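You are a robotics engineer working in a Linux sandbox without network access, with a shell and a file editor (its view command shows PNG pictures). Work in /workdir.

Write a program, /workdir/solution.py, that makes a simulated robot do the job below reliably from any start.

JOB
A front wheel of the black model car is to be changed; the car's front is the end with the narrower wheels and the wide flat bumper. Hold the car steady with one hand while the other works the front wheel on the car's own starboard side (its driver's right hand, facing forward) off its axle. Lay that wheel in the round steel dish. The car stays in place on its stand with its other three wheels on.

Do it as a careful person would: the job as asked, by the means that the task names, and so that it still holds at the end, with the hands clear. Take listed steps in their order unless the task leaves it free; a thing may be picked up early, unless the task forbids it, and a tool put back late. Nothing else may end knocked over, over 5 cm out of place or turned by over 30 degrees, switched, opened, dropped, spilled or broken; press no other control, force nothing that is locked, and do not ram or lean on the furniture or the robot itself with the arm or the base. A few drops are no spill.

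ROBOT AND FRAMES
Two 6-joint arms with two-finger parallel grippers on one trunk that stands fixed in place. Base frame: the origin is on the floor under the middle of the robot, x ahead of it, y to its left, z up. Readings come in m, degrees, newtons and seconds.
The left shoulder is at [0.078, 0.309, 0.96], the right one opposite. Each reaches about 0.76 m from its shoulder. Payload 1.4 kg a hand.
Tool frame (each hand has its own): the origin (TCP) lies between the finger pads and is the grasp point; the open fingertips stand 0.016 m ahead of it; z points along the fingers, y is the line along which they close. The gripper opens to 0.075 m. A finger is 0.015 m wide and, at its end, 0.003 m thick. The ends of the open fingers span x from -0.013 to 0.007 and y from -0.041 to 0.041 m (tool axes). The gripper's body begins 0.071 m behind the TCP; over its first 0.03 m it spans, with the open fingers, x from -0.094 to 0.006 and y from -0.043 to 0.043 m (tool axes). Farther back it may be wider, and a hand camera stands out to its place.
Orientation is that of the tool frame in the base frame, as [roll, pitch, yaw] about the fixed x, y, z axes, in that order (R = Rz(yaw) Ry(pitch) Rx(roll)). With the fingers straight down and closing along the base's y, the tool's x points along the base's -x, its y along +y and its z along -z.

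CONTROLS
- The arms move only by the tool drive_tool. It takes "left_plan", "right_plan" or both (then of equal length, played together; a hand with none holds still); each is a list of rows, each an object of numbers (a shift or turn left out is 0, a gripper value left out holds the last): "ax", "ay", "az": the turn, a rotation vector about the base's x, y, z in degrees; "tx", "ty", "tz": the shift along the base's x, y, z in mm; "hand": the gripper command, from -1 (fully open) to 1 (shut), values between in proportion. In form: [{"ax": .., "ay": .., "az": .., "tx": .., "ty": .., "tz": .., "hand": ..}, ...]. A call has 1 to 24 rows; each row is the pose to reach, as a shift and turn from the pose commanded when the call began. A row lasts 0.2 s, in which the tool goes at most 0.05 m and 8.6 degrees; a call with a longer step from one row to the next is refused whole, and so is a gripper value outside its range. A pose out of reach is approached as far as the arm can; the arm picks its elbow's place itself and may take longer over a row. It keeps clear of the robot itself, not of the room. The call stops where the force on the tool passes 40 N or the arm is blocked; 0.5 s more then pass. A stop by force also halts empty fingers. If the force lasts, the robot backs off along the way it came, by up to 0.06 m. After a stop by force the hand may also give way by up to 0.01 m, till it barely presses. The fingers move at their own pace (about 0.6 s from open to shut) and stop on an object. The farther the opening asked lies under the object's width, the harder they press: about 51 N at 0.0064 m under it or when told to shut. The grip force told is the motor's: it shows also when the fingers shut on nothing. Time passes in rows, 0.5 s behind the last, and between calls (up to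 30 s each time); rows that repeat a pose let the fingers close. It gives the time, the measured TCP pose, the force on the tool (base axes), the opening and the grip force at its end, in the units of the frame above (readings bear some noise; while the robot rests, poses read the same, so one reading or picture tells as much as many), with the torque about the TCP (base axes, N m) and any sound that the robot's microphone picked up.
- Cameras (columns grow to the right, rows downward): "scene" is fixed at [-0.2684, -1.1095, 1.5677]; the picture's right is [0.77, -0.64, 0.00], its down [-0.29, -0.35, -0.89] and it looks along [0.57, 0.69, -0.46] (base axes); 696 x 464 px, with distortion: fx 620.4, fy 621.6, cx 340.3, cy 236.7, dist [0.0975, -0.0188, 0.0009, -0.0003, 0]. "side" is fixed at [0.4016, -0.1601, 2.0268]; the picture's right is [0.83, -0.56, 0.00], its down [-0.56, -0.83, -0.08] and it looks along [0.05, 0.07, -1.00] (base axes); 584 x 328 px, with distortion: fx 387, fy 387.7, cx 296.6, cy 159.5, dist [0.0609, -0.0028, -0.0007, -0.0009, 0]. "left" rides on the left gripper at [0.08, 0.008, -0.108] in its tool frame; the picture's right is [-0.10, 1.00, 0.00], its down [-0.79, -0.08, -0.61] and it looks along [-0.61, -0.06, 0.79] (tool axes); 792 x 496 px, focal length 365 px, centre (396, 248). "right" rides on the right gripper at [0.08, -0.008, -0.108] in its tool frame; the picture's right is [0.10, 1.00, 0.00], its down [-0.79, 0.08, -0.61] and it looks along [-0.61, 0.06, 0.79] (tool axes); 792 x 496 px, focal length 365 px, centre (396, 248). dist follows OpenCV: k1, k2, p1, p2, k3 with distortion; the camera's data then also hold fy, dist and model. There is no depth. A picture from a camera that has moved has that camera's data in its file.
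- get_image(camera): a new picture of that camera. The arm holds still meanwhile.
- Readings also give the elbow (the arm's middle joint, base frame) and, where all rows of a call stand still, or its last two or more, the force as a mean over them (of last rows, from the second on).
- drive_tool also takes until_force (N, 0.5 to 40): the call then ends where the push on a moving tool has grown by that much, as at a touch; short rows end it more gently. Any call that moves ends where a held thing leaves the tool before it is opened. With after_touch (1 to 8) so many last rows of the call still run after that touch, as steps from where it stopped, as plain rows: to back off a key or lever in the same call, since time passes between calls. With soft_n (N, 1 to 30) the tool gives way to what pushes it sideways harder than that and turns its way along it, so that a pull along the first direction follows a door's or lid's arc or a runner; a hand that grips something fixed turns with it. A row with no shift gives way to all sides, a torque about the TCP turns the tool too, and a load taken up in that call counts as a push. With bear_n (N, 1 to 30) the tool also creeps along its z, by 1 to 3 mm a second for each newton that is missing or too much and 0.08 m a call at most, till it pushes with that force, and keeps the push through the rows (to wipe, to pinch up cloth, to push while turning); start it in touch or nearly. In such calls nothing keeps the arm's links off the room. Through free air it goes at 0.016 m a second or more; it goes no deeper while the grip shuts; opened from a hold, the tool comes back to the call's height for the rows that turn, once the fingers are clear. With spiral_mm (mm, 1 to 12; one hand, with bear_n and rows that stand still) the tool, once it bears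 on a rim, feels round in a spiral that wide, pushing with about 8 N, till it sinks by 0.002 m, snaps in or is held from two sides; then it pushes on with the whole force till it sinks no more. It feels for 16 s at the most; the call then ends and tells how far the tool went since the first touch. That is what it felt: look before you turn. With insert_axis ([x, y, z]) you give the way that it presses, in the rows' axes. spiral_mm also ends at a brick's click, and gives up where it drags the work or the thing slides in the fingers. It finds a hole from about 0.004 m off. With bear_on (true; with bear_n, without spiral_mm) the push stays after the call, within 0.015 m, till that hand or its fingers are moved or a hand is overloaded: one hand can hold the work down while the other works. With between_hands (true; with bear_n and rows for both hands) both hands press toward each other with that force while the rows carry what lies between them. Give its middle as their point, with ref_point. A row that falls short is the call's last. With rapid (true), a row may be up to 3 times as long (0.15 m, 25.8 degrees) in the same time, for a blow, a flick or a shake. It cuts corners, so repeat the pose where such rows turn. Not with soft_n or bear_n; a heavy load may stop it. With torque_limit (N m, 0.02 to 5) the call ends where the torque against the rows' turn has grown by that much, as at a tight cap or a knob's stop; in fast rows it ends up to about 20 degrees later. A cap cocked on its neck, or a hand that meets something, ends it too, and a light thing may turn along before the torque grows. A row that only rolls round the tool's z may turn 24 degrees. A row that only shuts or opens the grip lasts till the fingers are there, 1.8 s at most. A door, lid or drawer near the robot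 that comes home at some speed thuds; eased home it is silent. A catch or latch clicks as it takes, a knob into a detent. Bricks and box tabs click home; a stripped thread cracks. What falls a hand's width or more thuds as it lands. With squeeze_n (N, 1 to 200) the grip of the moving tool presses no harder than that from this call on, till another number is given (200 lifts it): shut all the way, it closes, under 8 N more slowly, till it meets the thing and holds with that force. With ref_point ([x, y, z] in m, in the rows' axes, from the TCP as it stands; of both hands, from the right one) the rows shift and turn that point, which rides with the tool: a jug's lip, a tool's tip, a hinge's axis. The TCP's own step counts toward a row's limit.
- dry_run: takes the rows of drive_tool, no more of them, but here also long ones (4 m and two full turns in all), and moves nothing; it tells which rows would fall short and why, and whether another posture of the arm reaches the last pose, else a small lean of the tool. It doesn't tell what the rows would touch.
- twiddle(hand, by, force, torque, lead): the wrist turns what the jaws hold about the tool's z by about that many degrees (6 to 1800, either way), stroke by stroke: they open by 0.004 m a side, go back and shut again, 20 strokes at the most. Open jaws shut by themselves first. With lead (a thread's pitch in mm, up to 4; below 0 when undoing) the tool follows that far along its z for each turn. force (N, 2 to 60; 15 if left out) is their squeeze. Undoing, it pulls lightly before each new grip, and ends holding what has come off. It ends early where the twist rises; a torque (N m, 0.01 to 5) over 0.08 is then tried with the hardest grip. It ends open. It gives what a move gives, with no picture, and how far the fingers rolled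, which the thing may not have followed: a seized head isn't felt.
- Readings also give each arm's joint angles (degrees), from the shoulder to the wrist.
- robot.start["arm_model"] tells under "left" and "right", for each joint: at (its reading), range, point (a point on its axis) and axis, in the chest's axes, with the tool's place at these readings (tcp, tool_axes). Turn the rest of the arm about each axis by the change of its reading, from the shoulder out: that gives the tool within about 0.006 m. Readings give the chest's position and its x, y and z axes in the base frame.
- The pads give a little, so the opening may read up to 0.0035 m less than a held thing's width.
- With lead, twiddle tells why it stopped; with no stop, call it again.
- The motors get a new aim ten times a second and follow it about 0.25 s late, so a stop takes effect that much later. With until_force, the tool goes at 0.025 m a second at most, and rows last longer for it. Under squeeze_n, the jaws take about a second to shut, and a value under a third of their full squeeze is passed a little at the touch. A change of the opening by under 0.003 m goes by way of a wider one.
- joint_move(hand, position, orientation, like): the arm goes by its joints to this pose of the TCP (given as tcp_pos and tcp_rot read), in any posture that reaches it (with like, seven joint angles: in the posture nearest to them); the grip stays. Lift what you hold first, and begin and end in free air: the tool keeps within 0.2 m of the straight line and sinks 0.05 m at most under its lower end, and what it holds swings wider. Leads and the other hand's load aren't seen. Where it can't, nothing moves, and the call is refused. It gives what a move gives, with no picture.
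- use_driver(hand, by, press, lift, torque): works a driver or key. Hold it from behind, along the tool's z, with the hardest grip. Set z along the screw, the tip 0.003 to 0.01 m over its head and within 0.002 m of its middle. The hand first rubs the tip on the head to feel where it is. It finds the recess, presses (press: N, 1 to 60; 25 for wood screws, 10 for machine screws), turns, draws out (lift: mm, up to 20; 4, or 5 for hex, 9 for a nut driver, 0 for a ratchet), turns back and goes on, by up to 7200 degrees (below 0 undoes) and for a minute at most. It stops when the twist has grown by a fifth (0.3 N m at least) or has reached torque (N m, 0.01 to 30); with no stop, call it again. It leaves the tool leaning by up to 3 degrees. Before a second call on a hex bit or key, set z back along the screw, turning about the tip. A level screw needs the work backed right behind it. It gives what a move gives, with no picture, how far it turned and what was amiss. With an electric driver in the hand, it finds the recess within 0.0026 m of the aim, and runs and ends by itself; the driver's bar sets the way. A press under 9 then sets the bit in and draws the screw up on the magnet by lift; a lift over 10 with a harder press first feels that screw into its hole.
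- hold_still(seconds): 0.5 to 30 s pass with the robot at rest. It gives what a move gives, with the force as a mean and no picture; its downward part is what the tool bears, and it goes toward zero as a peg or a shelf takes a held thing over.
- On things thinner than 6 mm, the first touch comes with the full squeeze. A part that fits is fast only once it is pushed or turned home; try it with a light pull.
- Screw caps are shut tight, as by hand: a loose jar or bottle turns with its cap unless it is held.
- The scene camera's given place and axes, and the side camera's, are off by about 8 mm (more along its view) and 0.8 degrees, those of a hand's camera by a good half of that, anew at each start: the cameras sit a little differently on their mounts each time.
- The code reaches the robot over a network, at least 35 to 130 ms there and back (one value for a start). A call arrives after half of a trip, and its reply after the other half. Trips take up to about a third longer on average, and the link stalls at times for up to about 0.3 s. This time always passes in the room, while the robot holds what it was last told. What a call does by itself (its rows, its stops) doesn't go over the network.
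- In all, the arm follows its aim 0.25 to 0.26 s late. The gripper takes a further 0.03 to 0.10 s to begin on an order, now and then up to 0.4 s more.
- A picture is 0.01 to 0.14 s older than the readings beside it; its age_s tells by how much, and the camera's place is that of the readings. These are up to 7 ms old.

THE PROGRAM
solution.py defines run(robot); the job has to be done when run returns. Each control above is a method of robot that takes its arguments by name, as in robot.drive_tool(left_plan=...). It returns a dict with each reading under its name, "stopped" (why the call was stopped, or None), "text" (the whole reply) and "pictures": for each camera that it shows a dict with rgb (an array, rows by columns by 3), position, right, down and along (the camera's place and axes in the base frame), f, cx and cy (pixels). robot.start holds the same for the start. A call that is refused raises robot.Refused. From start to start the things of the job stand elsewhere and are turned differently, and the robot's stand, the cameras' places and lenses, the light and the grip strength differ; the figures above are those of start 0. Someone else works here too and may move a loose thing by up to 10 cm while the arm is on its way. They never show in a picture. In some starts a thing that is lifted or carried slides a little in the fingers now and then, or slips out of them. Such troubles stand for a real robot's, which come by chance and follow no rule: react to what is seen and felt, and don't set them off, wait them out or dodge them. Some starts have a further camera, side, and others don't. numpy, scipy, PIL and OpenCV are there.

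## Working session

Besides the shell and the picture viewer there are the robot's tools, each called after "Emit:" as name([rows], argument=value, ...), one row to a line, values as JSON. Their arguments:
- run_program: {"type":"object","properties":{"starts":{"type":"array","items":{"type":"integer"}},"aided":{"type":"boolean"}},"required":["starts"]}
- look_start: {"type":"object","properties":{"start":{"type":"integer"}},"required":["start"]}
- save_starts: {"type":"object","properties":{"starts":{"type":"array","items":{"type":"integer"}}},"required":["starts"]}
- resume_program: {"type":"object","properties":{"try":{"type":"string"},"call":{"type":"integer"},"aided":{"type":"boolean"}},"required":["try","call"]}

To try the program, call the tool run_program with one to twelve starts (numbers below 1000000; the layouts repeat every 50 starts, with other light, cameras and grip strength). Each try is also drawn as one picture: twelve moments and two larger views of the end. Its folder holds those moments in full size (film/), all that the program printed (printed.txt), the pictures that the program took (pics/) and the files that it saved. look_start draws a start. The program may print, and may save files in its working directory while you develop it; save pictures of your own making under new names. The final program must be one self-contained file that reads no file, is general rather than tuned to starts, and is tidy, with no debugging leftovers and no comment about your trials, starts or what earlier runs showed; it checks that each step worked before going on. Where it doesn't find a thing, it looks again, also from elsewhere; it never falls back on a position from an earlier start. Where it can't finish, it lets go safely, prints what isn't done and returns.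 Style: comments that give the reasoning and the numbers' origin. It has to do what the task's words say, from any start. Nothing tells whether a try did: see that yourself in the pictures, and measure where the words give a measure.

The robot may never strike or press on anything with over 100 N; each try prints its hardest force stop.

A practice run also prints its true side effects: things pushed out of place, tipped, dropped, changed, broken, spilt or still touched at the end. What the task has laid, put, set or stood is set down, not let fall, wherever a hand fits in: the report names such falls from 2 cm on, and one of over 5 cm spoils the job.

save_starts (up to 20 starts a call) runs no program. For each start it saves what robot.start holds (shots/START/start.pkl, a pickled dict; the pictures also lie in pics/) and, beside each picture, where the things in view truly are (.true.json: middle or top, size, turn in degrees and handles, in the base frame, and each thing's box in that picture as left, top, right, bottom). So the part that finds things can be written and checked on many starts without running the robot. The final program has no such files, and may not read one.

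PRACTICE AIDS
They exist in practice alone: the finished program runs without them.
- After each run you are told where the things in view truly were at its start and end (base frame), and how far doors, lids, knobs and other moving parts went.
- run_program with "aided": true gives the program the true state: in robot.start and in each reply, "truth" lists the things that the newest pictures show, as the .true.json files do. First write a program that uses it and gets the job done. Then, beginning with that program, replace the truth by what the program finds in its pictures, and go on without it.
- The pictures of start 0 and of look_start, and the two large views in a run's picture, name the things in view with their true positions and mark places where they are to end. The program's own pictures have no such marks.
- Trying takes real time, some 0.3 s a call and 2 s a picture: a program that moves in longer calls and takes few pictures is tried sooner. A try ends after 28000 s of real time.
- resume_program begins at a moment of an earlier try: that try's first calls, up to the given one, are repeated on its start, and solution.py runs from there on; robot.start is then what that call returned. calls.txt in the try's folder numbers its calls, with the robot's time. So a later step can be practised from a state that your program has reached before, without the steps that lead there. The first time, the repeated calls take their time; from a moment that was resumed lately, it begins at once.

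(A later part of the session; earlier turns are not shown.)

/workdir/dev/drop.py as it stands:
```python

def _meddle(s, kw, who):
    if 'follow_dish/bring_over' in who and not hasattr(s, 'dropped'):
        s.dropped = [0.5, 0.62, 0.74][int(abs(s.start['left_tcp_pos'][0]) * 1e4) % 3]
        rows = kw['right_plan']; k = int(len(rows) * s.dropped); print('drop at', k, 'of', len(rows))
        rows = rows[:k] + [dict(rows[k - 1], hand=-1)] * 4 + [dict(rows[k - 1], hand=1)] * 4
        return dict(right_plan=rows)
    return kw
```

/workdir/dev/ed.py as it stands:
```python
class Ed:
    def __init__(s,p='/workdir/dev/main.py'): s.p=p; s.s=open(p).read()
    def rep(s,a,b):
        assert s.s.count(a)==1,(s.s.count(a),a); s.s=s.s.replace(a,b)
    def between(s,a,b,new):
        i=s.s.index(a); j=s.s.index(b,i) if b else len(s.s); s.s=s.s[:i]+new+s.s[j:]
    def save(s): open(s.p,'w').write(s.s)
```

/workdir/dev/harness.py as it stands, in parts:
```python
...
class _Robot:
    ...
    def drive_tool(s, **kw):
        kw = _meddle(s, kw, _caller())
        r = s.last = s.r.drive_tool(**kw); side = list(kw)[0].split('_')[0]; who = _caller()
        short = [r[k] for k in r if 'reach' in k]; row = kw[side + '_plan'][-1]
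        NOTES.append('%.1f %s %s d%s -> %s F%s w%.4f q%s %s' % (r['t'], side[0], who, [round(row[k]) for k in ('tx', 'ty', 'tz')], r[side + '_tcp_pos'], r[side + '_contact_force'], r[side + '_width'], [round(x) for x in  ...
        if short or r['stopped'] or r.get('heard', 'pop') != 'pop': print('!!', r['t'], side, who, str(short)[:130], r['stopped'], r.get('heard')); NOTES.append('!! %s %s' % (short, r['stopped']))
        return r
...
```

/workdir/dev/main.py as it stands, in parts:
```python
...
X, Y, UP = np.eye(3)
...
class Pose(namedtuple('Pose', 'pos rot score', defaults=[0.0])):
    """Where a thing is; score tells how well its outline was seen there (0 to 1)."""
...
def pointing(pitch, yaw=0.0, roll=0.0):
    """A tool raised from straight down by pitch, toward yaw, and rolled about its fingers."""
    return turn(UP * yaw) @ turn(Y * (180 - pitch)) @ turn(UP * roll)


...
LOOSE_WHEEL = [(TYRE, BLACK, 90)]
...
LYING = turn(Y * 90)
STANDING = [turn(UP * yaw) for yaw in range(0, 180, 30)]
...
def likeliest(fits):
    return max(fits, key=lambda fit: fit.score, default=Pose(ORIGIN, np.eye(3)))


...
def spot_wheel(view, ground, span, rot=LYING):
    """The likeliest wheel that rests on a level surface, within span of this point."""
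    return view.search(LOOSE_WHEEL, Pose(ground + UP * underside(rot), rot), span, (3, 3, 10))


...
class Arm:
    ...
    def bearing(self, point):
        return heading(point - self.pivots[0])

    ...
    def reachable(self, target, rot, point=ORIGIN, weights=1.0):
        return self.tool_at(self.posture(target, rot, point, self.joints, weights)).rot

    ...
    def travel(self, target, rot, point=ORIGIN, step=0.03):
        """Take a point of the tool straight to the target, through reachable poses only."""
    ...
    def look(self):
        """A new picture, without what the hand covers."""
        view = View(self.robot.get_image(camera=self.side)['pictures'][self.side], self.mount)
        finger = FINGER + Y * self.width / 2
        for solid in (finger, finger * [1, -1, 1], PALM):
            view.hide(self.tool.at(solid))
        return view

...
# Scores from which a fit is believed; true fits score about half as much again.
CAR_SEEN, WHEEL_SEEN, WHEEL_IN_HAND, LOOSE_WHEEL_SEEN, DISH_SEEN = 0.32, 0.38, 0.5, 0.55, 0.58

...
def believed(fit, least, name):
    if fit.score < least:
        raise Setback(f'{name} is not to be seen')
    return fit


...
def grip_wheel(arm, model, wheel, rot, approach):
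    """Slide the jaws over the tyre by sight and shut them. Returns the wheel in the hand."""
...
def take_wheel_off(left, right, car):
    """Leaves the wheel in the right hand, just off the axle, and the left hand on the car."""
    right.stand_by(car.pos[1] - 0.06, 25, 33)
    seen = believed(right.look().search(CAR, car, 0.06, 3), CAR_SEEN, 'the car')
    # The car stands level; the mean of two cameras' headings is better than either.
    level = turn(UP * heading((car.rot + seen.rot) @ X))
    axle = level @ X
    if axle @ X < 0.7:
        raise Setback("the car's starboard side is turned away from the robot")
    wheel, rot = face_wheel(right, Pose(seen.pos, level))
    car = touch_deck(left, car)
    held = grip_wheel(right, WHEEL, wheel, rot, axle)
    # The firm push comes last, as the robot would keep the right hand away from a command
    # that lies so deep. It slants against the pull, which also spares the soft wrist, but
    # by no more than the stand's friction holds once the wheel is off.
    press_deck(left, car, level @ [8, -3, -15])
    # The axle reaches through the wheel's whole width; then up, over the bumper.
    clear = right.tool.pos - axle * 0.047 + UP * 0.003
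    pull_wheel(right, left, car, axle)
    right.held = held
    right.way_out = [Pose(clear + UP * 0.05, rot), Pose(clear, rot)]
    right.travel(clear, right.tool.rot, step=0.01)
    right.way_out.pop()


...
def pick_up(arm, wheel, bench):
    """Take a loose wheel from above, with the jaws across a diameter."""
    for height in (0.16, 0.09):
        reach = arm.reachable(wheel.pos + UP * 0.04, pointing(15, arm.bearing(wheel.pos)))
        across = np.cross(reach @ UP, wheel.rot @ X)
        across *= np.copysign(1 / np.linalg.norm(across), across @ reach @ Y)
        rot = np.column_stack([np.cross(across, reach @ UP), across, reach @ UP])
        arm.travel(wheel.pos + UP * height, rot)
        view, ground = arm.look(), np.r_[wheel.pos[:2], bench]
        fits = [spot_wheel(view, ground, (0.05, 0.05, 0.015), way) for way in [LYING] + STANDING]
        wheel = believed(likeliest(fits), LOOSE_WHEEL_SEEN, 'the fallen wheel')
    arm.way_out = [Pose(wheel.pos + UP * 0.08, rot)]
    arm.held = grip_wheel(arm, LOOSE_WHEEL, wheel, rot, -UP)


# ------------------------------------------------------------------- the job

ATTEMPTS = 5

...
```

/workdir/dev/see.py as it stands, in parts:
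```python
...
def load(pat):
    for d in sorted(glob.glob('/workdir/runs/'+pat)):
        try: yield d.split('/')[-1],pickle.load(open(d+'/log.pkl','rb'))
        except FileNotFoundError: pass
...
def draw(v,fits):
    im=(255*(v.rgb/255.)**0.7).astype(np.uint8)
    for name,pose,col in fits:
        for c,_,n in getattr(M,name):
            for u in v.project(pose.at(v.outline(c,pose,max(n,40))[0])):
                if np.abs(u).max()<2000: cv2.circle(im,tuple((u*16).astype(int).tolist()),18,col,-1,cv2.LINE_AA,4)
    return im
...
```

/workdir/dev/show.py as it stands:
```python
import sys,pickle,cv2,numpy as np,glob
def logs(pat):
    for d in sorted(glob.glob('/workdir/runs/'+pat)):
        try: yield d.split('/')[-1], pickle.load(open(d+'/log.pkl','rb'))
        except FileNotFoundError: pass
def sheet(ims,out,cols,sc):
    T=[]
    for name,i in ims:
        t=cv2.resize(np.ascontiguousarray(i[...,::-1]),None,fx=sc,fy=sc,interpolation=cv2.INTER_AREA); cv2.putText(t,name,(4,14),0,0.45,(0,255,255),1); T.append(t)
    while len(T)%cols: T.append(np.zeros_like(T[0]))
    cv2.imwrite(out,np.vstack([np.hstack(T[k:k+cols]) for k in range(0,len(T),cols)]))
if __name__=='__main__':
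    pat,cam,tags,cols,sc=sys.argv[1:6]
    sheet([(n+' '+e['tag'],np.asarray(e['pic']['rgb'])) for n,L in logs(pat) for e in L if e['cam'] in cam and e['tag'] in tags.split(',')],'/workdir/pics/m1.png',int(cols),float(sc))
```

```bash
cd /workdir && for r in 035_start58 034_start241 034_start72; do echo == $r; grep -n -E "press|pull_wheel|pop" -A0 runs/$r/notes.txt | cut -c1-200; grep -n "pop" -A5 runs/$r/notes.txt | tail -5 | cut -c1-200; done
```

```text
== 035_start58
28:39.5 l touch_deck/press_deck/press d[-16, 12, -31] -> [0.4988, -0.0545, 0.9146] F[-5.5, 2.7, 5.3] w0.0000 q[42, 46, 0, 59, 42, 90, -39] 
--
37:47.0 l press_deck/press d[14, 6, -34] -> [0.5003, -0.0544, 0.9133] F[-16.3, 8.5, 14.3] w0.0000 q[42, 46, 0, 59, 42, 90, -38] 
38:47.9 r pull_wheel/nudge d[-5, 0, 0] -> [0.419, -0.0958, 0.9045] F[3.9, 0.6, -0.3] w0.0696 q[40, 12, 0, 152, -59, 123, 33] 
39:48.8 r pull_wheel/nudge d[-5, 0, 0] -> [0.4187, -0.0956, 0.9048] F[11.5, 2.0, 0.4] w0.0696 q[40, 12, 0, 152, -59, 124, 34] 
40:49.5 r pull_wheel/nudge d[-5, 0, 0] -> [0.4067, -0.0952, 0.9015] F[2.6, 1.1, -0.1] w0.0696 q[41, 11, 0, 154, -59, 125, 34] pop
--
42:52.9 l withdraw/back_out/press d[3, -18, 65] -> [0.5093, -0.0593, 0.9159] F[6.3, -5.4, 1.6] w0.0000 q[42, 47, 0, 59, 39, 91, -39] 
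41-51.0 r travel d[-34, -1, 6] -> [0.3726, -0.0947, 0.9074] F[4.2, 2.0, -4.5] w0.0696 q[47, 4, 0, 159, -56, 130, 35] 
42-52.9 l withdraw/back_out/press d[3, -18, 65] -> [0.5093, -0.0593, 0.9159] F[6.3, -5.4, 1.6] w0.0000 q[42, 47, 0, 59, 39, 91, -39] 
43-54.4 l withdraw/back_out/travel d[-37, 9, 53] -> [0.4644, -0.0437, 0.9502] F[6.3, -4.2, 0.4] w0.0000 q[43, 42, 0, 57, 53, 90, -37] 
44-56.1 l withdraw/back_out/travel d[-50, 29, 81] -> [0.4174, -0.0163, 1.0374] F[1.5, -0.6, -1.2] w0.0000 q[45, 25, 0, 65, 57, 91, -36] 
45-59.3 l withdraw/stand_by/travel d[-87, 176, 73] -> [0.3279, 0.1591, 1.1088] F[1.9, -1.9, 0.6] w0.0000 q[30, -1, 0, 76, 80, 98, 16] 
== 034_start241
31:39.9 l touch_deck/press_deck/press d[-20, 12, -45] -> [0.5925, -0.0617, 0.9162] F[-6.4, 5.7, 5.4] w0.0000 q[37, 60, 0, 38, 37, 92, -36] 
32:    #9 touch_deck/press_deck CHASSIS [ 0.5411 -0.11    0.8888] 0.32 d[10. -8. -2.] r[-1.6  4.6  4.6]
--
46:52.0 l press_deck/press d[4, 17, -39] -> [0.5951, -0.0593, 0.9146] F[-12.2, 6.4, 14.1] w0.0000 q[37, 60, 0, 39, 36, 93, -36] 
47:    #13 press_deck CHASSIS [ 0.5409 -0.1042  0.8907] 0.34 d[-0.  6.  2.] r[-2.4  5.1  4.5]
48:53.6 r pull_wheel/nudge d[-5, 0, 0] -> [0.5255, -0.0994, 0.8937] F[6.2, 2.1, 0.2] w0.0686 q[26, 27, 0, 132, -56, 105, 28] 
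49:54.3 r pull_wheel/nudge d[-5, 0, 0] -> [0.5201, -0.0999, 0.8926] F[2.7, 0.3, 0.1] w0.0686 q[26, 26, 0, 134, -57, 105, 28] pop
--
51:58.2 l withdraw/back_out/press d[16, -29, 84] -> [0.6011, -0.0648, 0.9176] F[1.8, -1.6, 1.2] w0.0000 q[37, 60, 0, 41, 32, 93, -36] 
50-56.0 r travel d[-41, -4, 4] -> [0.4759, -0.1048, 0.8892] F[4.1, 1.0, 0.6] w0.0686 q[29, 20, 0, 143, -59, 108, 29] 
51-58.2 l withdraw/back_out/press d[16, -29, 84] -> [0.6011, -0.0648, 0.9176] F[1.8, -1.6, 1.2] w0.0000 q[37, 60, 0, 41, 32, 93, -36] 
52-59.8 l withdraw/back_out/travel d[-26, 15, 59] -> [0.5668, -0.0449, 0.9474] F[6.2, -4.8, -0.9] w0.0000 q[37, 55, 0, 39, 46, 92, -36] 
53-61.5 l withdraw/back_out/travel d[-23, 41, 81] -> [0.5429, -0.0079, 1.0351] F[9.2, -6.7, 5.1] w0.0000 q[35, 38, 0, 51, 46, 91, -36] 
54-62.9 r withdraw/back_out/travel d[3, 1, 57] -> [0.4788, -0.1032, 0.9469] F[1.1, -0.1, 1.2] w0.0686 q[29, 9, 0, 140, -47, 108, 29] 
== 034_start72
26:37.6 l touch_deck/press_deck/press d[-18, 12, -41] -> [0.5426, -0.0832, 0.9461] F[-0.9, 1.1, 6.7] w0.0000 q[42, 51, 0, 48, 37, 92, -35] 
27:    #9 touch_deck/press_deck CHASSIS [ 0.4784 -0.1204  0.9062] 0.44 d[-5. -2. -2.] r[ 1.8 -4.3  2. ]
--
35:44.9 l press_deck/press d[7, 13, -38] -> [0.5448, -0.0807, 0.9432] F[-4.5, 0.5, 16.8] w0.0000 q[41, 52, 0, 48, 37, 93, -35] 
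36:    #13 press_deck CHASSIS [ 0.4826 -0.1188  0.9007] 0.46 d[ 4.  2. -6.] r[ 3.3 -5.3  3.2]
37:46.4 r pull_wheel/nudge d[-5, 0, 0] -> [0.4786, -0.0992, 0.8899] F[3.7, 2.0, 0.4] w0.0697 q[32, 22, 0, 142, -60, 117, 31] 
38:47.2 r pull_wheel/nudge d[-5, 0, 0] -> [0.4782, -0.099, 0.8901] F[10.7, 2.9, -0.4] w0.0697 q[32, 22, 0, 142, -60, 117, 31] 
39:47.9 r pull_wheel/nudge d[-5, 0, 0] -> [0.4692, -0.1001, 0.8886] F[2.5, 0.0, 0.5] w0.0697 q[33, 22, 0, 144, -60, 117, 31] pop
--
41:51.5 l withdraw/back_out/press d[11, -26, 80] -> [0.5443, -0.0829, 0.9484] F[-6.6, 6.0, -0.4] w0.0000 q[41, 51, 0, 49, 36, 93, -35] 
40-49.4 r travel d[-37, 0, 4] -> [0.4288, -0.1011, 0.8856] F[3.6, 1.7, -1.3] w0.0697 q[37, 16, 0, 151, -61, 121, 32] 
41-51.5 l withdraw/back_out/press d[11, -26, 80] -> [0.5443, -0.0829, 0.9484] F[-6.6, 6.0, -0.4] w0.0000 q[41, 51, 0, 49, 36, 93, -35] 
42-53.0 l withdraw/back_out/travel d[-10, 15, 62] -> [0.5326, -0.0688, 0.988] F[7.4, -6.7, 1.3] w0.0000 q[41, 49, 0, 41, 48, 92, -36] 
43-54.7 l withdraw/back_out/travel d[-25, 40, 83] -> [0.5085, -0.029, 1.0729] F[-6.2, 3.5, -5.1] w0.0000 q[39, 40, 0, 37, 59, 91, -37] 
44-55.9 r withdraw/back_out/travel d[4, 1, 57] -> [0.4298, -0.1014, 0.9406] F[-0.4, -0.9, -3.8] w0.0697 q[37, 3, 0, 148, -46, 121, 33] 
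```

```bash
cd /workdir && ls runs/035_start58 runs/035_start58/film; sed -n 30,45p runs/035_start58/calls.txt | cut -c1-250; cat runs/035_start58/printed.txt | head
```

```text
runs/035_start58:
calls.txt
film
film.png
log.pkl
notes.txt
pics
printed.txt
solution.py

runs/035_start58/film:
00_0s.png
01_12s.png
02_18s.png
03_29s.png
04_40s.png
05_51s.png
06_56s.png
07_72s.png
08_84s.png
09_96s.png
10_102s.png
11_114s.png
30 41.6 s get_image
31 42.7 s drive_tool
32 42.8 s get_image
33 44.0 s drive_tool
34 44.1 s get_image
35 45.6 s drive_tool
36 47.0 s drive_tool
37 47.1 s get_image
38 47.9 s drive_tool
39 48.8 s drive_tool
40 49.5 s drive_tool
41 51.0 s drive_tool
42 52.9 s drive_tool
43 54.4 s drive_tool
44 56.1 s drive_tool
45 59.3 s drive_tool
drop at 11 of 23
Setback: the wheel slipped out of the jaws.
The starboard front wheel is off the car and lies in the dish.
```

```bash
cd /workdir && cp dev/main.py dev/main_v35.py && python - <<'E'
import sys; sys.path.insert(0,'dev')
from ed import Ed
e=Ed()
e.rep("level @ [8, -3, -15])","level @ [6, -2, -15])")
e.rep("0.32, 0.38, 0.5, 0.55, 0.58","0.32, 0.38, 0.5, 0.5, 0.58")
e.between("    for height in (0.16, 0.09):","\n\n# ------------------------------------------------------------------- the job",'''    # Two looks, with the wheel at these places of the tool frame, well inside the picture.
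    for ahead in ([-0.03, 0, 0.15], [0, 0, 0.085]):
        reach = arm.reachable(wheel.pos, pointing(15, arm.bearing(wheel.pos)))
        approach = reach @ UP
        across = np.cross(approach, wheel.rot @ X)
        across *= np.copysign(1 / np.linalg.norm(across), across @ reach @ Y)
        rot = np.column_stack([np.cross(across, approach), across, approach])
        arm.travel(wheel.pos, rot, ahead)
        view, ground = arm.look(), np.r_[wheel.pos[:2], bench]
        fits = [spot_wheel(view, ground, (0.06, 0.06, 0.015), way) for way in [LYING] + STANDING]
        wheel = believed(likeliest(fits), LOOSE_WHEEL_SEEN, 'the fallen wheel')
    arm.way_out = [Pose(wheel.pos - approach * 0.03 + UP * 0.06, rot)]
    arm.held = grip_wheel(arm, LOOSE_WHEEL, wheel, rot, approach)
''')
e.save()
h=Ed('dev/harness.py')
h.rep("r.get('heard', '')))","r.get('heard', '') + (' L%s' % r['left_tcp_pos'] if side == 'right' and ('pull' in who or who == 'travel') else '')))")
h.save()
E
cat dev/main.py dev/harness.py dev/drop.py > solution.py
```

```text
(no output)
```

Emit:
run_program(starts=[67,69,55,58], aided=true)

```text
start 67: the program ran to its end; ended at 182 s after 158 calls; force stops 0; side effects: none; picture: runs/036_start67/film.png
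truly, at the start (base frame, m): model car middle [0.584, 0.069, 0.936], turned -90.0 degrees; steel parts dish middle [0.688, -0.385, 0.871], turned -72.0 degrees; rear wheel middle [0.462, 0.244, 0.901], turned -86.0 degrees; right rear battery strap middle [0.493, 0.133, 0.896], turned -90.0 degrees; pliers middle [0.496, -0.177, 0.857], turned -153.0 degrees; pack A connector middle [0.493, 0.084, 0.907], turned to -0.0 degrees (shut 0.0, open 40.0); front wheel middle [0.478, -0.047, 0.896], turned -86.0 degrees; battery pack middle [0.488, 0.098, 0.9], turned -87.0 degrees; right battery plug middle [0.494, 0.06, 0.907], turned 3.0 degrees; spur gear middle [0.518, 0.201, 0.906], turned to 0.0 degrees (shut 0.0, open 360.0); pinion gear middle [0.523, 0.168, 0.91], turned to -0.0 degrees (shut 0.0, open 360.0); pliers handle middle [0.489, -0.208, 0.858], turned to 0.0 degrees (shut 0.0, open 32.0); body clip middle [0.531, -0.096, 0.914], turned -65.0 degrees; right front battery strap middle [0.499, 0.04, 0.895], turned -90.0 degrees; right body post middle [0.535, -0.095, 0.909], turned to -0.0 degrees (shut -90.0, open 90.0); cooling fan middle [0.572, 0.086, 0.916], turned to 0.0 degrees (shut 0.0, open 360.0)
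truly, at the end (base frame, m): model car middle [0.585, 0.069, 0.936], turned -90.0 degrees; right front axle middle [0.473, -0.048, 0.896], turned to 0.1 degrees (shut 0.0, open 360.0); steel parts dish middle [0.671, -0.456, 0.871], turned -84.0 degrees; front wheel middle [0.687, -0.349, 0.885], turned -172.0 degrees; hex driver middle [0.689, -0.233, 0.859], turned 1.0 degrees; nylon spacer middle [0.723, -0.286, 0.852], turned -86.0 degrees; pliers handle middle [0.489, -0.208, 0.858], turned to 0.0 degrees (shut 0.0, open 32.0); rear wheel middle [0.462, 0.243, 0.901], turned -86.0 degrees; right rear battery strap middle [0.493, 0.132, 0.896], turned -90.0 degrees; strap offcut middle [0.709, -0.178, 0.851], turned -86.0 degrees; pack A connector middle [0.493, 0.083, 0.907], turned to -0.0 degrees (shut 0.0, open 40.0); pinion gear middle [0.524, 0.167, 0.91], turned to 0.4 degrees (shut 0.0, open 360.0); spur gear middle [0.518, 0.2, 0.906], turned to -0.1 degrees (shut 0.0, open 360.0); pliers middle [0.496, -0.177, 0.857], turned -153.0 degrees; right battery plug middle [0.495, 0.059, 0.907], turned 4.0 degrees; battery pack middle [0.489, 0.097, 0.9], turned -86.0 degrees
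truly, parts that move: pack A connector turns from 0 (shut) to 40 (open) degrees: -0 at the start, -0 to -0 on the way, -0 at the end; spur gear turns from 0 (shut) to 360 (open) degrees: 0 at the start, -0.1 to 0 on the way, -0.1 at the end; pinion gear turns from 0 (shut) to 360 (open) degrees: -0 at the start, -0 to 0.4 on the way, 0.4 at the end; pliers handle turns from 0 (shut) to 32 (open) degrees: 0 at the start, 0 to 0 on the way, 0 at the end; right body post turns from -90 (shut) to 90 (open) degrees: -0 at the start, -0 to -0 on the way, 0 at the end; cooling fan turns from 0 (shut) to 360 (open) degrees: 0 at the start, 0 to 0 on the way, 0 at the end; right front axle turns from 0 (shut) to 360 (open) degrees: -0 at the start, -0 to 0.2 on the way, 0.1 at the end; right rear axle turns from 0 (shut) to 360 (open) degrees: -0 at the start, -0 to -0 on the way, -0 at the end
drop at 12 of 24
Setback: the wheel slipped out of the jaws.
Setback: the dish is not to be seen.
Setback: the dish is not to be seen.
Setback: the dish is not to be seen.
Setback: the dish is not to be seen.
!! 177.1 right give_up/set_down/grip ["row 1 (row 1: the arm can't take that pose from this posture; short by 0.0 m and 3.0 degrees)"] None None
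Not done: the wheel is not in the dish.

start 69: the program ran to its end; ended at 192 s after 145 calls; force stops 0; side effects: none; picture: runs/036_start69/film.png
truly, at the start (base frame, m): model car middle [0.584, 0.069, 0.936], turned -90.0 degrees; right front axle middle [0.472, -0.047, 0.896], turned to -0.0 degrees (shut 0.0, open 360.0); steel parts dish middle [0.578, -0.362, 0.871], turned 90.0 degrees; right rear axle middle [0.458, 0.244, 0.901], turned to -0.0 degrees (shut 0.0, open 360.0); right rear battery strap middle [0.493, 0.133, 0.896], turned -90.0 degrees; rear wheel middle [0.462, 0.244, 0.901], turned -86.0 degrees; pack A connector middle [0.493, 0.084, 0.907], turned to -0.0 degrees (shut 0.0, open 40.0); right battery plug middle [0.494, 0.06, 0.907], turned 3.0 degrees; battery pack middle [0.488, 0.098, 0.9], turned -87.0 degrees; pinion gear middle [0.523, 0.168, 0.91], turned to -0.0 degrees (shut 0.0, open 360.0); red battery lead middle [0.494, 0.029, 0.908]; right front battery strap middle [0.499, 0.04, 0.895], turned -90.0 degrees; spur gear middle [0.518, 0.201, 0.906], turned to 0.0 degrees (shut 0.0, open 360.0); front wheel middle [0.478, -0.047, 0.896], turned -86.0 degrees; right steering knuckle middle [0.484, -0.047, 0.896], turned to 0.0 degrees (shut -14.0, open 14.0); pliers middle [0.496, -0.177, 0.857], turned -153.0 degrees
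truly, at the end (base frame, m): model car middle [0.585, 0.069, 0.936], turned -90.0 degrees; right front axle middle [0.473, -0.048, 0.896], turned to -0.4 degrees (shut 0.0, open 360.0); steel parts dish middle [0.578, -0.362, 0.871], turned 90.0 degrees; front wheel middle [0.587, -0.257, 0.889], turned -176.0 degrees; hex driver middle [0.688, -0.233, 0.859], turned -5.0 degrees; pliers handle middle [0.488, -0.208, 0.858], turned to 0.0 degrees (shut 0.0, open 32.0); pliers middle [0.496, -0.177, 0.857], turned -153.0 degrees; body clip middle [0.532, -0.097, 0.914], turned -65.0 degrees; left body post middle [0.627, -0.091, 0.909], turned to 0.0 degrees (shut -90.0, open 90.0); nylon spacer middle [0.723, -0.286, 0.852], turned -86.0 degrees; right body post middle [0.537, -0.096, 0.909], turned to -0.0 degrees (shut -90.0, open 90.0); wire offcut middle [0.518, -0.121, 0.85], turned -86.0 degrees; right steering knuckle middle [0.485, -0.048, 0.896], turned to 0.3 degrees (shut -14.0, open 14.0); left steering knuckle middle [0.676, -0.035, 0.896], turned to 0.3 degrees (shut -14.0, open 14.0); front wheel middle [0.682, -0.035, 0.896], turned 94.0 degrees; left front axle middle [0.688, -0.034, 0.896], turned to 0.4 degrees (shut 0.0, open 360.0)
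truly, parts that move: right front axle turns from 0 (shut) to 360 (open) degrees: -0 at the start, -0.4 to -0 on the way, -0.4 at the end; right rear axle turns from 0 (shut) to 360 (open) degrees: -0 at the start, -0 to -0 on the way, -0 at the end; pack A connector turns from 0 (shut) to 40 (open) degrees: -0 at the start, -0 to -0 on the way, -0 at the end; pinion gear turns from 0 (shut) to 360 (open) degrees: -0 at the start, -0 to -0 on the way, -0 at the end; spur gear turns from 0 (shut) to 360 (open) degrees: 0 at the start, 0 to 0.8 on the way, 0.8 at the end; right steering knuckle turns from -14 (shut) to 14 (open) degrees: 0 at the start, 0 to 0.4 on the way, 0.3 at the end; right body post turns from -90 (shut) to 90 (open) degrees: -0 at the start, -0 to -0 on the way, -0 at the end; pliers handle turns from 0 (shut) to 32 (open) degrees: 0 at the start, 0 to 0 on the way, 0 at the end
drop at 14 of 24
Setback: the wheel slipped out of the jaws.
Setback: the wheel is not to be seen.
Setback: the wheel is not to be seen.
Setback: the wheel is not to be seen.
Setback: the wheel is not to be seen.
Not done: the wheel is not in the dish.

start 55: the program ran to its end; ended at 175 s after 159 calls; force stops 0; side effects: none; picture: runs/036_start55/film.png
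truly, at the start (base frame, m): model car middle [0.634, 0.069, 0.936], turned -90.0 degrees; right front axle middle [0.522, -0.047, 0.896], turned to -0.0 degrees (shut 0.0, open 360.0); steel parts dish middle [0.66, -0.441, 0.871], turned -100.0 degrees; right rear axle middle [0.508, 0.244, 0.901], turned to -0.0 degrees (shut 0.0, open 360.0); rear wheel middle [0.512, 0.244, 0.901], turned -86.0 degrees; right rear battery strap middle [0.543, 0.133, 0.896], turned -90.0 degrees; pack A connector middle [0.543, 0.084, 0.907], turned to -0.0 degrees (shut 0.0, open 40.0); battery pack middle [0.538, 0.098, 0.9], turned -86.0 degrees; right battery plug middle [0.544, 0.06, 0.907], turned 4.0 degrees; spur gear middle [0.568, 0.201, 0.906], turned to 0.0 degrees (shut 0.0, open 360.0); pinion gear middle [0.573, 0.168, 0.91], turned to -0.0 degrees (shut 0.0, open 360.0); red battery lead middle [0.544, 0.029, 0.908]; right front battery strap middle [0.549, 0.04, 0.895], turned -90.0 degrees; front wheel middle [0.528, -0.047, 0.896], turned -86.0 degrees; right steering knuckle middle [0.534, -0.047, 0.896], turned to 0.0 degrees (shut -14.0, open 14.0); pliers middle [0.546, -0.177, 0.857], turned -153.0 degrees
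truly, at the end (base frame, m): model car middle [0.63, 0.065, 0.936], turned -92.0 degrees; right front axle middle [0.514, -0.049, 0.896], turned to -1.6 degrees (shut 0.0, open 360.0); steel parts dish middle [0.66, -0.441, 0.871], turned -100.0 degrees; front wheel middle [0.652, -0.438, 0.881], turned -90.0 degrees; hex driver middle [0.739, -0.233, 0.859], turned 1.0 degrees; pliers handle middle [0.537, -0.206, 0.858], turned to -0.0 degrees (shut 0.0, open 32.0); nylon spacer middle [0.773, -0.286, 0.852], turned -86.0 degrees; pliers middle [0.544, -0.175, 0.857], turned -151.0 degrees; rear wheel middle [0.514, 0.243, 0.901], turned -88.0 degrees; pack C connector middle [0.806, -0.611, 0.879], turned to -0.0 degrees (shut 0.0, open 40.0); right rear battery strap middle [0.541, 0.131, 0.896], turned -92.0 degrees; battery pack middle [0.806, -0.597, 0.869], turned -90.0 degrees; pack A connector middle [0.539, 0.083, 0.907], turned to -0.0 degrees (shut 0.0, open 40.0); right battery plug middle [0.54, 0.058, 0.907], turned 2.0 degrees; pinion gear middle [0.573, 0.165, 0.91], turned to -9.1 degrees (shut 0.0, open 360.0); battery pack middle [0.535, 0.097, 0.9], turned -88.0 degrees
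truly, parts that move: right front axle turns from 0 (shut) to 360 (open) degrees: -0 at the start, -1.6 to 0.1 on the way, -1.6 at the end; right rear axle turns from 0 (shut) to 360 (open) degrees: -0 at the start, -0 to -0 on the way, -0 at the end; pack A connector turns from 0 (shut) to 40 (open) degrees: -0 at the start, -0 to -0 on the way, -0 at the end; spur gear turns from 0 (shut) to 360 (open) degrees: 0 at the start, 0 to 3.2 on the way, 3.2 at the end; pinion gear turns from 0 (shut) to 360 (open) degrees: -0 at the start, -9.1 to -0 on the way, -9.1 at the end; right steering knuckle turns from -14 (shut) to 14 (open) degrees: 0 at the start, 0 to 2.9 on the way, 2.9 at the end; pliers handle turns from 0 (shut) to 32 (open) degrees: 0 at the start, 0 to 0 on the way, -0 at the end; right body post turns from -90 (shut) to 90 (open) degrees: -0 at the start, -0 to -0 on the way, 0 at the end
!! 44.6 right grip_wheel/settle/travel ['row 2 (row 2: the arm would meet the other arm; short by 0.005 m and 0.0 degrees)'] None None
!! 50.5 left press_deck/press ['row 2 (row 2: the arm would meet the other arm; short by 0.009 m and 1.0 degrees)'] None None
drop at 12 of 24
Setback: the wheel slipped out of the jaws.
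Setback: the dish is not to be seen.
Setback: the dish is not to be seen.
Setback: the dish is not to be seen.
Setback: the dish is not to be seen.
Not done: the wheel is not in the dish.

start 58: the program ran to its end; ended at 114 s after 89 calls; force stops 0; side effects: none; picture: runs/036_start58/film.png
truly, at the start (base frame, m): model car middle [0.534, 0.019, 0.936], turned -90.0 degrees; right front axle middle [0.422, -0.097, 0.896], turned to -0.0 degrees (shut 0.0, open 360.0); steel parts dish middle [0.544, -0.522, 0.871], turned -177.0 degrees; front wheel middle [0.428, -0.097, 0.896], turned -86.0 degrees; body clip middle [0.481, -0.146, 0.914], turned -65.0 degrees; pliers middle [0.446, -0.227, 0.857], turned -153.0 degrees; right body post middle [0.485, -0.145, 0.909], turned to -0.0 degrees (shut -90.0, open 90.0); red battery lead middle [0.444, -0.021, 0.908]; pliers handle middle [0.439, -0.258, 0.858], turned to 0.0 degrees (shut 0.0, open 32.0); right front battery strap middle [0.449, -0.01, 0.895], turned -90.0 degrees; right battery plug middle [0.444, 0.01, 0.907], turned 3.0 degrees; pack A connector middle [0.443, 0.034, 0.907], turned to -0.0 degrees (shut 0.0, open 40.0); battery pack middle [0.438, 0.048, 0.9], turned -87.0 degrees; body clip middle [0.574, -0.137, 0.914], turned -144.0 degrees; left body post middle [0.576, -0.141, 0.909], turned to -0.0 degrees (shut -90.0, open 90.0); right rear battery strap middle [0.443, 0.083, 0.896], turned -90.0 degrees
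truly, at the end (base frame, m): model car middle [0.535, 0.019, 0.936], turned -90.0 degrees; right front axle middle [0.423, -0.098, 0.896], turned to 0.1 degrees (shut 0.0, open 360.0); steel parts dish middle [0.544, -0.522, 0.871], turned -177.0 degrees; rear wheel middle [0.412, 0.193, 0.901], turned -86.0 degrees; spur gear middle [0.468, 0.15, 0.906], turned to -0.3 degrees (shut 0.0, open 360.0); right rear battery strap middle [0.443, 0.082, 0.896], turned -90.0 degrees; pinion gear middle [0.474, 0.117, 0.91], turned to 0.8 degrees (shut 0.0, open 360.0); pack A connector middle [0.443, 0.033, 0.907], turned to -0.0 degrees (shut 0.0, open 40.0); battery pack middle [0.439, 0.047, 0.9], turned -86.0 degrees; right battery plug middle [0.445, 0.009, 0.907], turned 4.0 degrees; red battery lead middle [0.445, -0.022, 0.908]; right front battery strap middle [0.449, -0.011, 0.895], turned -90.0 degrees; black battery lead middle [0.451, -0.022, 0.909]; cooling fan middle [0.523, 0.035, 0.916], turned to -0.0 degrees (shut 0.0, open 360.0); car power switch middle [0.49, -0.014, 0.915], slid to 0.0 (shut 0.0, open 0.004); pliers handle middle [0.436, -0.256, 0.858], turned to -0.0 degrees (shut 0.0, open 32.0)
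truly, parts that move: right front axle turns from 0 (shut) to 360 (open) degrees: -0 at the start, -0 to 0.2 on the way, 0.1 at the end; right body post turns from -90 (shut) to 90 (open) degrees: -0 at the start, -0 to -0 on the way, -0 at the end; pliers handle turns from 0 (shut) to 32 (open) degrees: 0 at the start, 0 to 0 on the way, -0 at the end; pack A connector turns from 0 (shut) to 40 (open) degrees: -0 at the start, -0 to -0 on the way, -0 at the end; left body post turns from -90 (shut) to 90 (open) degrees: -0 at the start, -0 to -0 on the way, -0 at the end; spur gear turns from 0 (shut) to 360 (open) degrees: 0 at the start, -0.3 to 0 on the way, -0.3 at the end; pinion gear turns from 0 (shut) to 360 (open) degrees: -0 at the start, -0 to 0.8 on the way, 0.8 at the end; cooling fan turns from 0 (shut) to 360 (open) degrees: 0 at the start, 0 to 0 on the way, -0 at the end
drop at 11 of 23
Setback: the wheel slipped out of the jaws.
The starboard front wheel is off the car and lies in the dish.
```

```bash
cd /workdir && for r in 036_start67 036_start55 036_start69; do echo == $r; awk '/pop/{f=1} f' runs/$r/notes.txt | grep -E "#|!!" | cut -c1-150 | awk '{k=$1; if(k!=p){if(b)print b; b=$0; m=0} s=0; for(i=1;i<=NF;i++) if($i ~ /^d\[/) s=$(i-1); if(s>m){m=s;b=$0}; p=k} END{print b}' | head -22; done; python dev/see.py 4 0.55 '036_start67:14,15,16,17,18,19,20,21,22,23,24,25,26,27,28,29'
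```

```text
== 036_start67
    #13 wheel_in_dish/find_dish DISH [ 0.6862 -0.3843  0.9048] 0.89 d[85. 38. -4.] r[-0.6 -1.1  0. ]
    #14 find_fallen_wheel LOOSE_WHEEL [ 0.6214 -0.3131  0.8634] 0.96 d[ 43. 107. -17.] r[ 0.4 90.3 -0.1]
    #15 pick_up LOOSE_WHEEL [ 0.6083 -0.313   0.8687] 0.91 d[-13.   0. -12.] r[ 1.6 91.7 -0.1]
    #16 pick_up LOOSE_WHEEL [ 0.608  -0.314   0.8663] 0.92 d[ -0.  -1. -14.] r[-0.7 90.3  0.6]
    #17 pick_up/grip_wheel LOOSE_WHEEL [ 0.6074 -0.3144  0.8663] 0.99 d[-1. -0. -0.] r[-0.2 90.3  0.8]
    #18 pick_up/grip_wheel LOOSE_WHEEL [ 0.6071 -0.3148  0.8663] 0.94 d[-0. -0.  0.] r[-0.4 90.4  1.2]
    #19 pick_up/grip_wheel LOOSE_WHEEL [ 0.6066 -0.3166  0.8662] 0.99 d[-0. -2. -0.] r[-1.2 90.7  0.5]
    #20 pick_up/grip_wheel LOOSE_WHEEL [ 0.6065 -0.317   0.8666] 0.90 d[-0. -0.  0.] r[-0.6 91.   0.9]
    #21 pick_up/grip_wheel LOOSE_WHEEL [ 0.6064 -0.3175  0.8664] 0.92 d[-0. -1. -0.] r[-1.4 90.6  1.2]
    #22 lay_in_dish/follow_dish/look_past_wheel WHEEL [ 0.6647 -0.3771  0.9716] 0.50 d[-0.  1.  3.] r[ 2.  68.4 -7.3]
    #23 lay_in_dish/follow_dish/look_past_wheel WHEEL [ 0.6785 -0.3815  1.033 ] 0.41 d[ 1.  0. -1.] r[ 4.1 57.9 -9.7]
    #24 lay_in_dish/follow_dish/look_past_wheel WHEEL [ 0.6771 -0.2886  1.0543] 0.43 d[-0.  0. -0.] r[ 4.8 58.7 -2.3]
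    #25 lay_in_dish/follow_dish/look_past_wheel WHEEL [ 0.6737 -0.4612  1.0378] 0.44 d[ 1. -1. -1.] r[ 15.5  52.5 -15. ]
    #26 lay_in_dish/follow_dish/look_past_wheel DISH [ 0.6834 -0.4513  0.9027] 0.83 d[ -3. -67.  -2.] r[-0.4 -1.1 -0. ]
    #27 lay_in_dish/follow_dish/look_past_wheel DISH [ 0.786  -0.5894  0.8948] 0.45 d[ 103. -138.   -8.] r[-2.4  2.7 -0. ]
    #28 lay_in_dish/follow_dish/look_past_wheel DISH [ 0.7861 -0.5897  0.8946] 0.46 d[ 103. -138.   -8.] r[-2.3  2.7 -0. ]
    #29 lay_in_dish/follow_dish/look_past_wheel DISH [ 0.7854 -0.5888  0.895 ] 0.45 d[ 102. -137.   -8.] r[-2.2  2.7  0. ]
    #30 lay_in_dish/follow_dish/look_past_wheel DISH [ 0.6835 -0.4531  0.9013] 0.79 d[ -3. -69.  -3.] r[-0.2 -1.6  0. ]
    #31 lay_in_dish/follow_dish/look_past_wheel DISH [ 0.792  -0.5931  0.8928] 0.45 d[ 108. -140.   -9.] r[-1.7  1.6  0. ]
    #32 lay_in_dish/follow_dish/look_past_wheel DISH [ 0.7978 -0.5959  0.8983] 0.42 d[ 114. -143.   -3.] r[-3.5  0.1 -0. ]
    #33 lay_in_dish/follow_dish/look_past_wheel WHEEL [ 0.6775 -0.3536  1.0375] 0.41 d[ 1.  1. -0.] r[ 8.4 58.  -8.8]
    #34 lay_in_dish/follow_dish/look_past_wheel WHEEL [ 0.6732 -0.5258  1.053 ] 0.51 d[-0. -2. -0.] r[ 15.1  47.8 -18.2]
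== 036_start55
    #13 wheel_in_dish/find_dish DISH [ 0.6622 -0.4478  0.9168] 0.84 d[ 60. -21.  -4.] r[ 0.4 -2.2 -0. ]
    #14 find_fallen_wheel LOOSE_WHEEL [ 0.6143 -0.2305  0.8809] 0.87 d[ 36. 191. -11.] r[-3.1 89.9  1.9]
    #15 pick_up LOOSE_WHEEL [ 0.5961 -0.2231  0.8697] 0.85 d[-18.   7. -23.] r[-0.5 89.9  1.1]
    #16 pick_up LOOSE_WHEEL [ 0.5927 -0.2262  0.8676] 0.83 d[ -3.  -3. -25.] r[ 0.2 90.2  2. ]
    #17 pick_up/grip_wheel LOOSE_WHEEL [ 0.5916 -0.2286  0.8686] 0.88 d[-1. -2.  1.] r[ 0.6 90.1  3.1]
    #18 pick_up/grip_wheel LOOSE_WHEEL [ 0.5917 -0.2306  0.8668] 0.87 d[ 0. -2. -2.] r[ 0.5 90.5  2.6]
    #19 pick_up/grip_wheel LOOSE_WHEEL [ 0.5918 -0.2298  0.8677] 0.89 d[0. 1. 1.] r[ 0.2 90.2  2.6]
    #20 pick_up/grip_wheel LOOSE_WHEEL [ 0.5908 -0.2302  0.8674] 0.88 d[-1. -0. -0.] r[ 0.4 90.3  2.6]
    #21 pick_up/grip_wheel LOOSE_WHEEL [ 0.5903 -0.2304  0.8675] 0.87 d[-0. -0.  0.] r[-1.7 88.8  2. ]
    #22 lay_in_dish/follow_dish/look_past_wheel WHEEL [ 0.6403 -0.4378  0.9929] 0.69 d[ 2.  1. -2.] r[  7.5  63.  -11.9]
    #23 lay_in_dish/follow_dish/look_past_wheel WHEEL [ 0.6529 -0.4433  1.0294] 0.64 d[-0.  0.  0.] r[  8.   56.1 -13.3]
    #24 lay_in_dish/follow_dish/look_past_wheel WHEEL [ 0.6539 -0.3543  1.0542] 0.64 d[ 1. -2. -0.] r[ 7.5 56.2 -3.8]
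    #25 lay_in_dish/follow_dish/look_past_wheel WHEEL [ 0.6498 -0.5201  1.0653] 0.63 d[ 1. -0. -0.] r[ -1.8  49.7 -14.1]
    #26 lay_in_dish/follow_dish/look_past_wheel DISH [ 0.6668 -0.4419  0.9083] 0.83 d[ 5.  6. -8.] r[ 1.2 -0.5  0. ]
    #27 lay_in_dish/follow_dish/look_past_wheel WHEEL [ 0.6548 -0.4357  0.9767] 0.66 d[ 1.  0. -0.] r[  8.9  60.3 -13.3]
    #28 lay_in_dish/follow_dish/look_past_wheel WHEEL [ 0.6548 -0.4357  0.9767] 0.67 d[-0.  0.  0.] r[  9.9  60.4 -13.8]
    #29 lay_in_dish/follow_dish/look_past_wheel WHEEL [ 0.6548 -0.4357  0.9768] 0.67 d[0. 0. 0.] r[  9.7  60.3 -13.8]
    #30 lay_in_dish/follow_dish/look_past_wheel WHEEL [ 0.6437 -0.4367  0.9844] 0.68 d[-0.  0. -0.] r[ 11.5  63.2 -13.4]
    #31 lay_in_dish/follow_dish/look_past_wheel WHEEL [ 0.6531 -0.4487  1.0369] 0.64 d[-0. -0. -0.] r[  7.   55.6 -14. ]
    #32 lay_in_dish/follow_dish/look_past_wheel WHEEL [ 0.6555 -0.3535  1.0495] 0.63 d[ 1. -2.  0.] r[ 7.4 56.  -4.2]
    #33 lay_in_dish/follow_dish/look_past_wheel WHEEL [ 0.6472 -0.5209  1.0672] 0.63 d[ 1. -1. -2.] r[ -1.5  49.3 -14.2]
    #34 lay_in_dish/follow_dish/look_past_wheel DISH [ 0.6673 -0.442   0.9102] 0.82 d[ 5.  6. -7.] r[ 0.8 -1.2  0. ]
== 036_start69
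    #13 wheel_in_dish/find_dish DISH [ 0.572 -0.358  0.898] 0.78 d[-31.  69.  -0.] r[-1.8  0.2  0. ]
    #14 find_fallen_wheel LOOSE_WHEEL [ 0.7603 -0.5363  0.8873] 0.67 d[ 181. -115.   14.] r[-8.3 89.   7.3]
    #15 pick_up LOOSE_WHEEL [ 0.6092 -0.263   0.8879] 0.65 d[-25. -15.  -3.] r[ 3.4 -8.4 52.1]
    #16 pick_up LOOSE_WHEEL [ 0.6097 -0.2626  0.8825] 0.69 d[ 1.  0. -8.] r[  5.6 -11.1  66.7]
    #17 pick_up/grip_wheel LOOSE_WHEEL [ 0.6093 -0.2605  0.8859] 0.50 d[-0.  2.  3.] r[  7.5 -15.1  67.9]
    #18 pick_up/grip_wheel LOOSE_WHEEL [ 0.6114 -0.2565  0.8878] 0.40 d[2. 4. 2.] r[  7.  -13.   66.3]
    #19 pick_up/grip_wheel LOOSE_WHEEL [ 0.6092 -0.2573  0.8869] 0.43 d[-2. -1. -1.] r[  6.3 -12.4  65.9]
    #20 pick_up/grip_wheel LOOSE_WHEEL [ 0.6084 -0.2588  0.8899] 0.27 d[-1. -1.  3.] r[  6.  -12.5  66.8]
    #21 wheel_in_dish/find_dish DISH [ 0.5681 -0.3586  0.9016] 0.77 d[-33.  70.   4.] r[-1.9  0.7 -0. ]
    #22 find_fallen_wheel LOOSE_WHEEL [ 0.7519 -0.536   0.8923] 0.66 d[ 173. -113.   15.] r[-8.6 89.   7.8]
    #23 pick_up LOOSE_WHEEL [ 0.6086 -0.2621  0.8856] 0.66 d[-23. -12.  -9.] r[ 2.  -6.3 51.8]
    #24 pick_up LOOSE_WHEEL [ 0.606  -0.2598  0.883 ] 0.68 d[ -3.   2. -11.] r[ 5.1 -9.4 67.6]
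    #25 pick_up/grip_wheel LOOSE_WHEEL [ 0.6063 -0.2571  0.8857] 0.51 d[0. 3. 3.] r[  6.  -10.6  66.8]
    #26 pick_up/grip_wheel LOOSE_WHEEL [ 0.6096 -0.2564  0.8873] 0.42 d[3. 1. 2.] r[  6.6 -10.5  66.6]
    #27 pick_up/grip_wheel LOOSE_WHEEL [ 0.6103 -0.2581  0.8888] 0.28 d[ 1. -2.  2.] r[  5.8 -11.2  65.1]
    #28 wheel_in_dish/find_dish DISH [ 0.5697 -0.3574  0.9003] 0.79 d[-30.  67.  -1.] r[-1.7  0.5  0. ]
    #29 find_fallen_wheel LOOSE_WHEEL [ 0.7591 -0.5361  0.8876] 0.63 d[ 181. -114.   12.] r[-6.6 88.9  7.7]
    #30 pick_up LOOSE_WHEEL [ 0.6083 -0.2564  0.877 ] 0.77 d[ 28.  17. -16.] r[ 1.4 -4.4 51.1]
    #31 pick_up LOOSE_WHEEL [ 0.6038 -0.2563  0.8819] 0.68 d[ -3.   1. -11.] r[ 1.7 -4.3 63. ]
    #32 pick_up/grip_wheel LOOSE_WHEEL [ 0.6045 -0.2543  0.883 ] 0.53 d[1. 3. 0.] r[ 4.  -7.5 63.6]
    #33 pick_up/grip_wheel LOOSE_WHEEL [ 0.6041 -0.2547  0.8851] 0.48 d[-0. -0.  2.] r[ 3.4 -7.7 64.3]
    #34 pick_up/grip_wheel LOOSE_WHEEL [ 0.6052 -0.2526  0.8869] 0.32 d[1. 2. 2.] r[ 2.7 -5.3 62.9]
```

View /workdir/pics/m1.png

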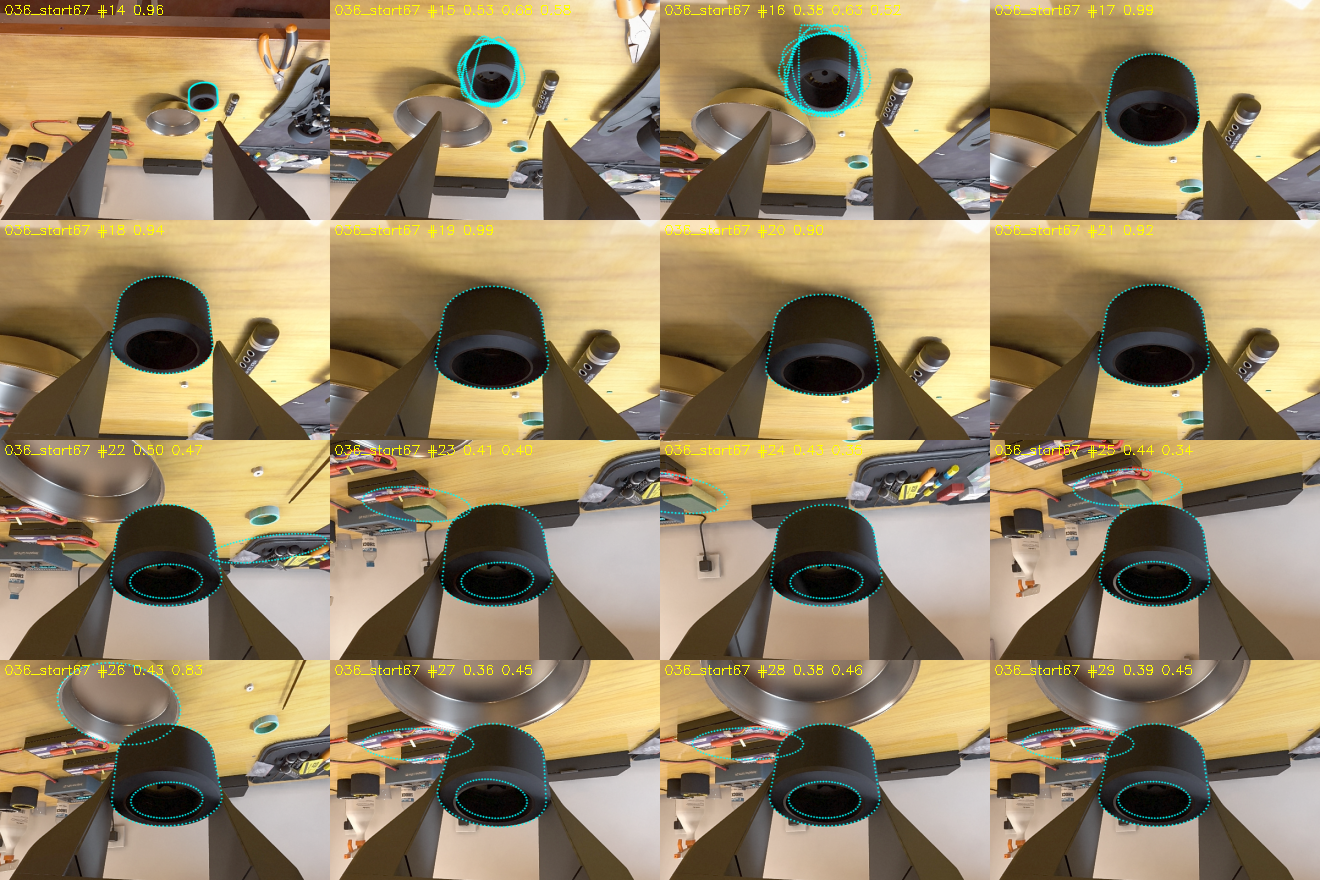

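```bash
cd /workdir && grep -E "#1[56] " runs/036_start69/notes.txt | cut -c1-150; python - <<'E'
import sys; sys.path.insert(0,'dev')
from see import *
ims=[]
for n,L in load('036_start69'):
    for i in range(14,21):
        e=L[i]; f=max(e['fits'],key=lambda f:f[2][2])
        ims.append(('#%d %.2f'%(i,f[2][2]),draw(view(e),[(f[0],Pose(*f[2]),(0,255,255))])[:400,100:700]))
sheet(ims,'pics/m1.png',3,0.7)
E
```

```text
    #15 pick_up LOOSE_WHEEL [ 0.6261 -0.2639  0.8741] 0.49 d[ -8. -16.   1.] r[ 4.4 91.3 -5.2]
    #15 pick_up LOOSE_WHEEL [ 0.6122 -0.2638  0.8817] 0.50 d[-22. -16.  -9.] r[ 0.2 -0.4  0.7]
    #15 pick_up LOOSE_WHEEL [ 0.6357 -0.2628  0.8724] 0.58 d[  1. -15. -18.] r[-0.  -2.7 42.4]
    #15 pick_up LOOSE_WHEEL [ 0.6092 -0.263   0.8879] 0.65 d[-25. -15.  -3.] r[ 3.4 -8.4 52.1]
    #15 pick_up LOOSE_WHEEL [ 0.6128 -0.2584  0.8873] 0.51 d[-22. -10.  -3.] r[ 2.4 -2.7 76.3]
    #15 pick_up LOOSE_WHEEL [ 0.5921 -0.268   0.8923] 0.50 d[-43. -20.   2.] r[  1.5   0.4 129.2]
    #15 pick_up LOOSE_WHEEL [ 0.6383 -0.2601  0.8707] 0.53 d[  4. -12. -20.] r[ -2.3   0.6 151.9]
    #16 pick_up LOOSE_WHEEL [ 0.6232 -0.2465  0.8709] 0.40 d[14. 17. -3.] r[ 4.2 91.5 -3.5]
    #16 pick_up LOOSE_WHEEL [ 0.6079 -0.2594  0.8838] 0.38 d[-1.  4. -7.] r[1.  2.1 5.8]
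    #16 pick_up LOOSE_WHEEL [ 0.6105 -0.2588  0.8856] 0.52 d[ 1.  4. -5.] r[ 1.4 -2.5 60.3]
    #16 pick_up LOOSE_WHEEL [ 0.6102 -0.2614  0.8828] 0.64 d[ 1.  2. -8.] r[ 6.2 -7.6 65.1]
    #16 pick_up LOOSE_WHEEL [ 0.6097 -0.2626  0.8825] 0.69 d[ 1.  0. -8.] r[  5.6 -11.1  66.7]
    #16 pick_up LOOSE_WHEEL [ 0.6087 -0.2708  0.8828] 0.45 d[-1. -8. -8.] r[ 3.3 -3.3 90.5]
    #16 pick_up LOOSE_WHEEL [ 0.6025 -0.252   0.8896] 0.40 d[-7. 11. -1.] r[  3.1  -0.7 158.5]
```

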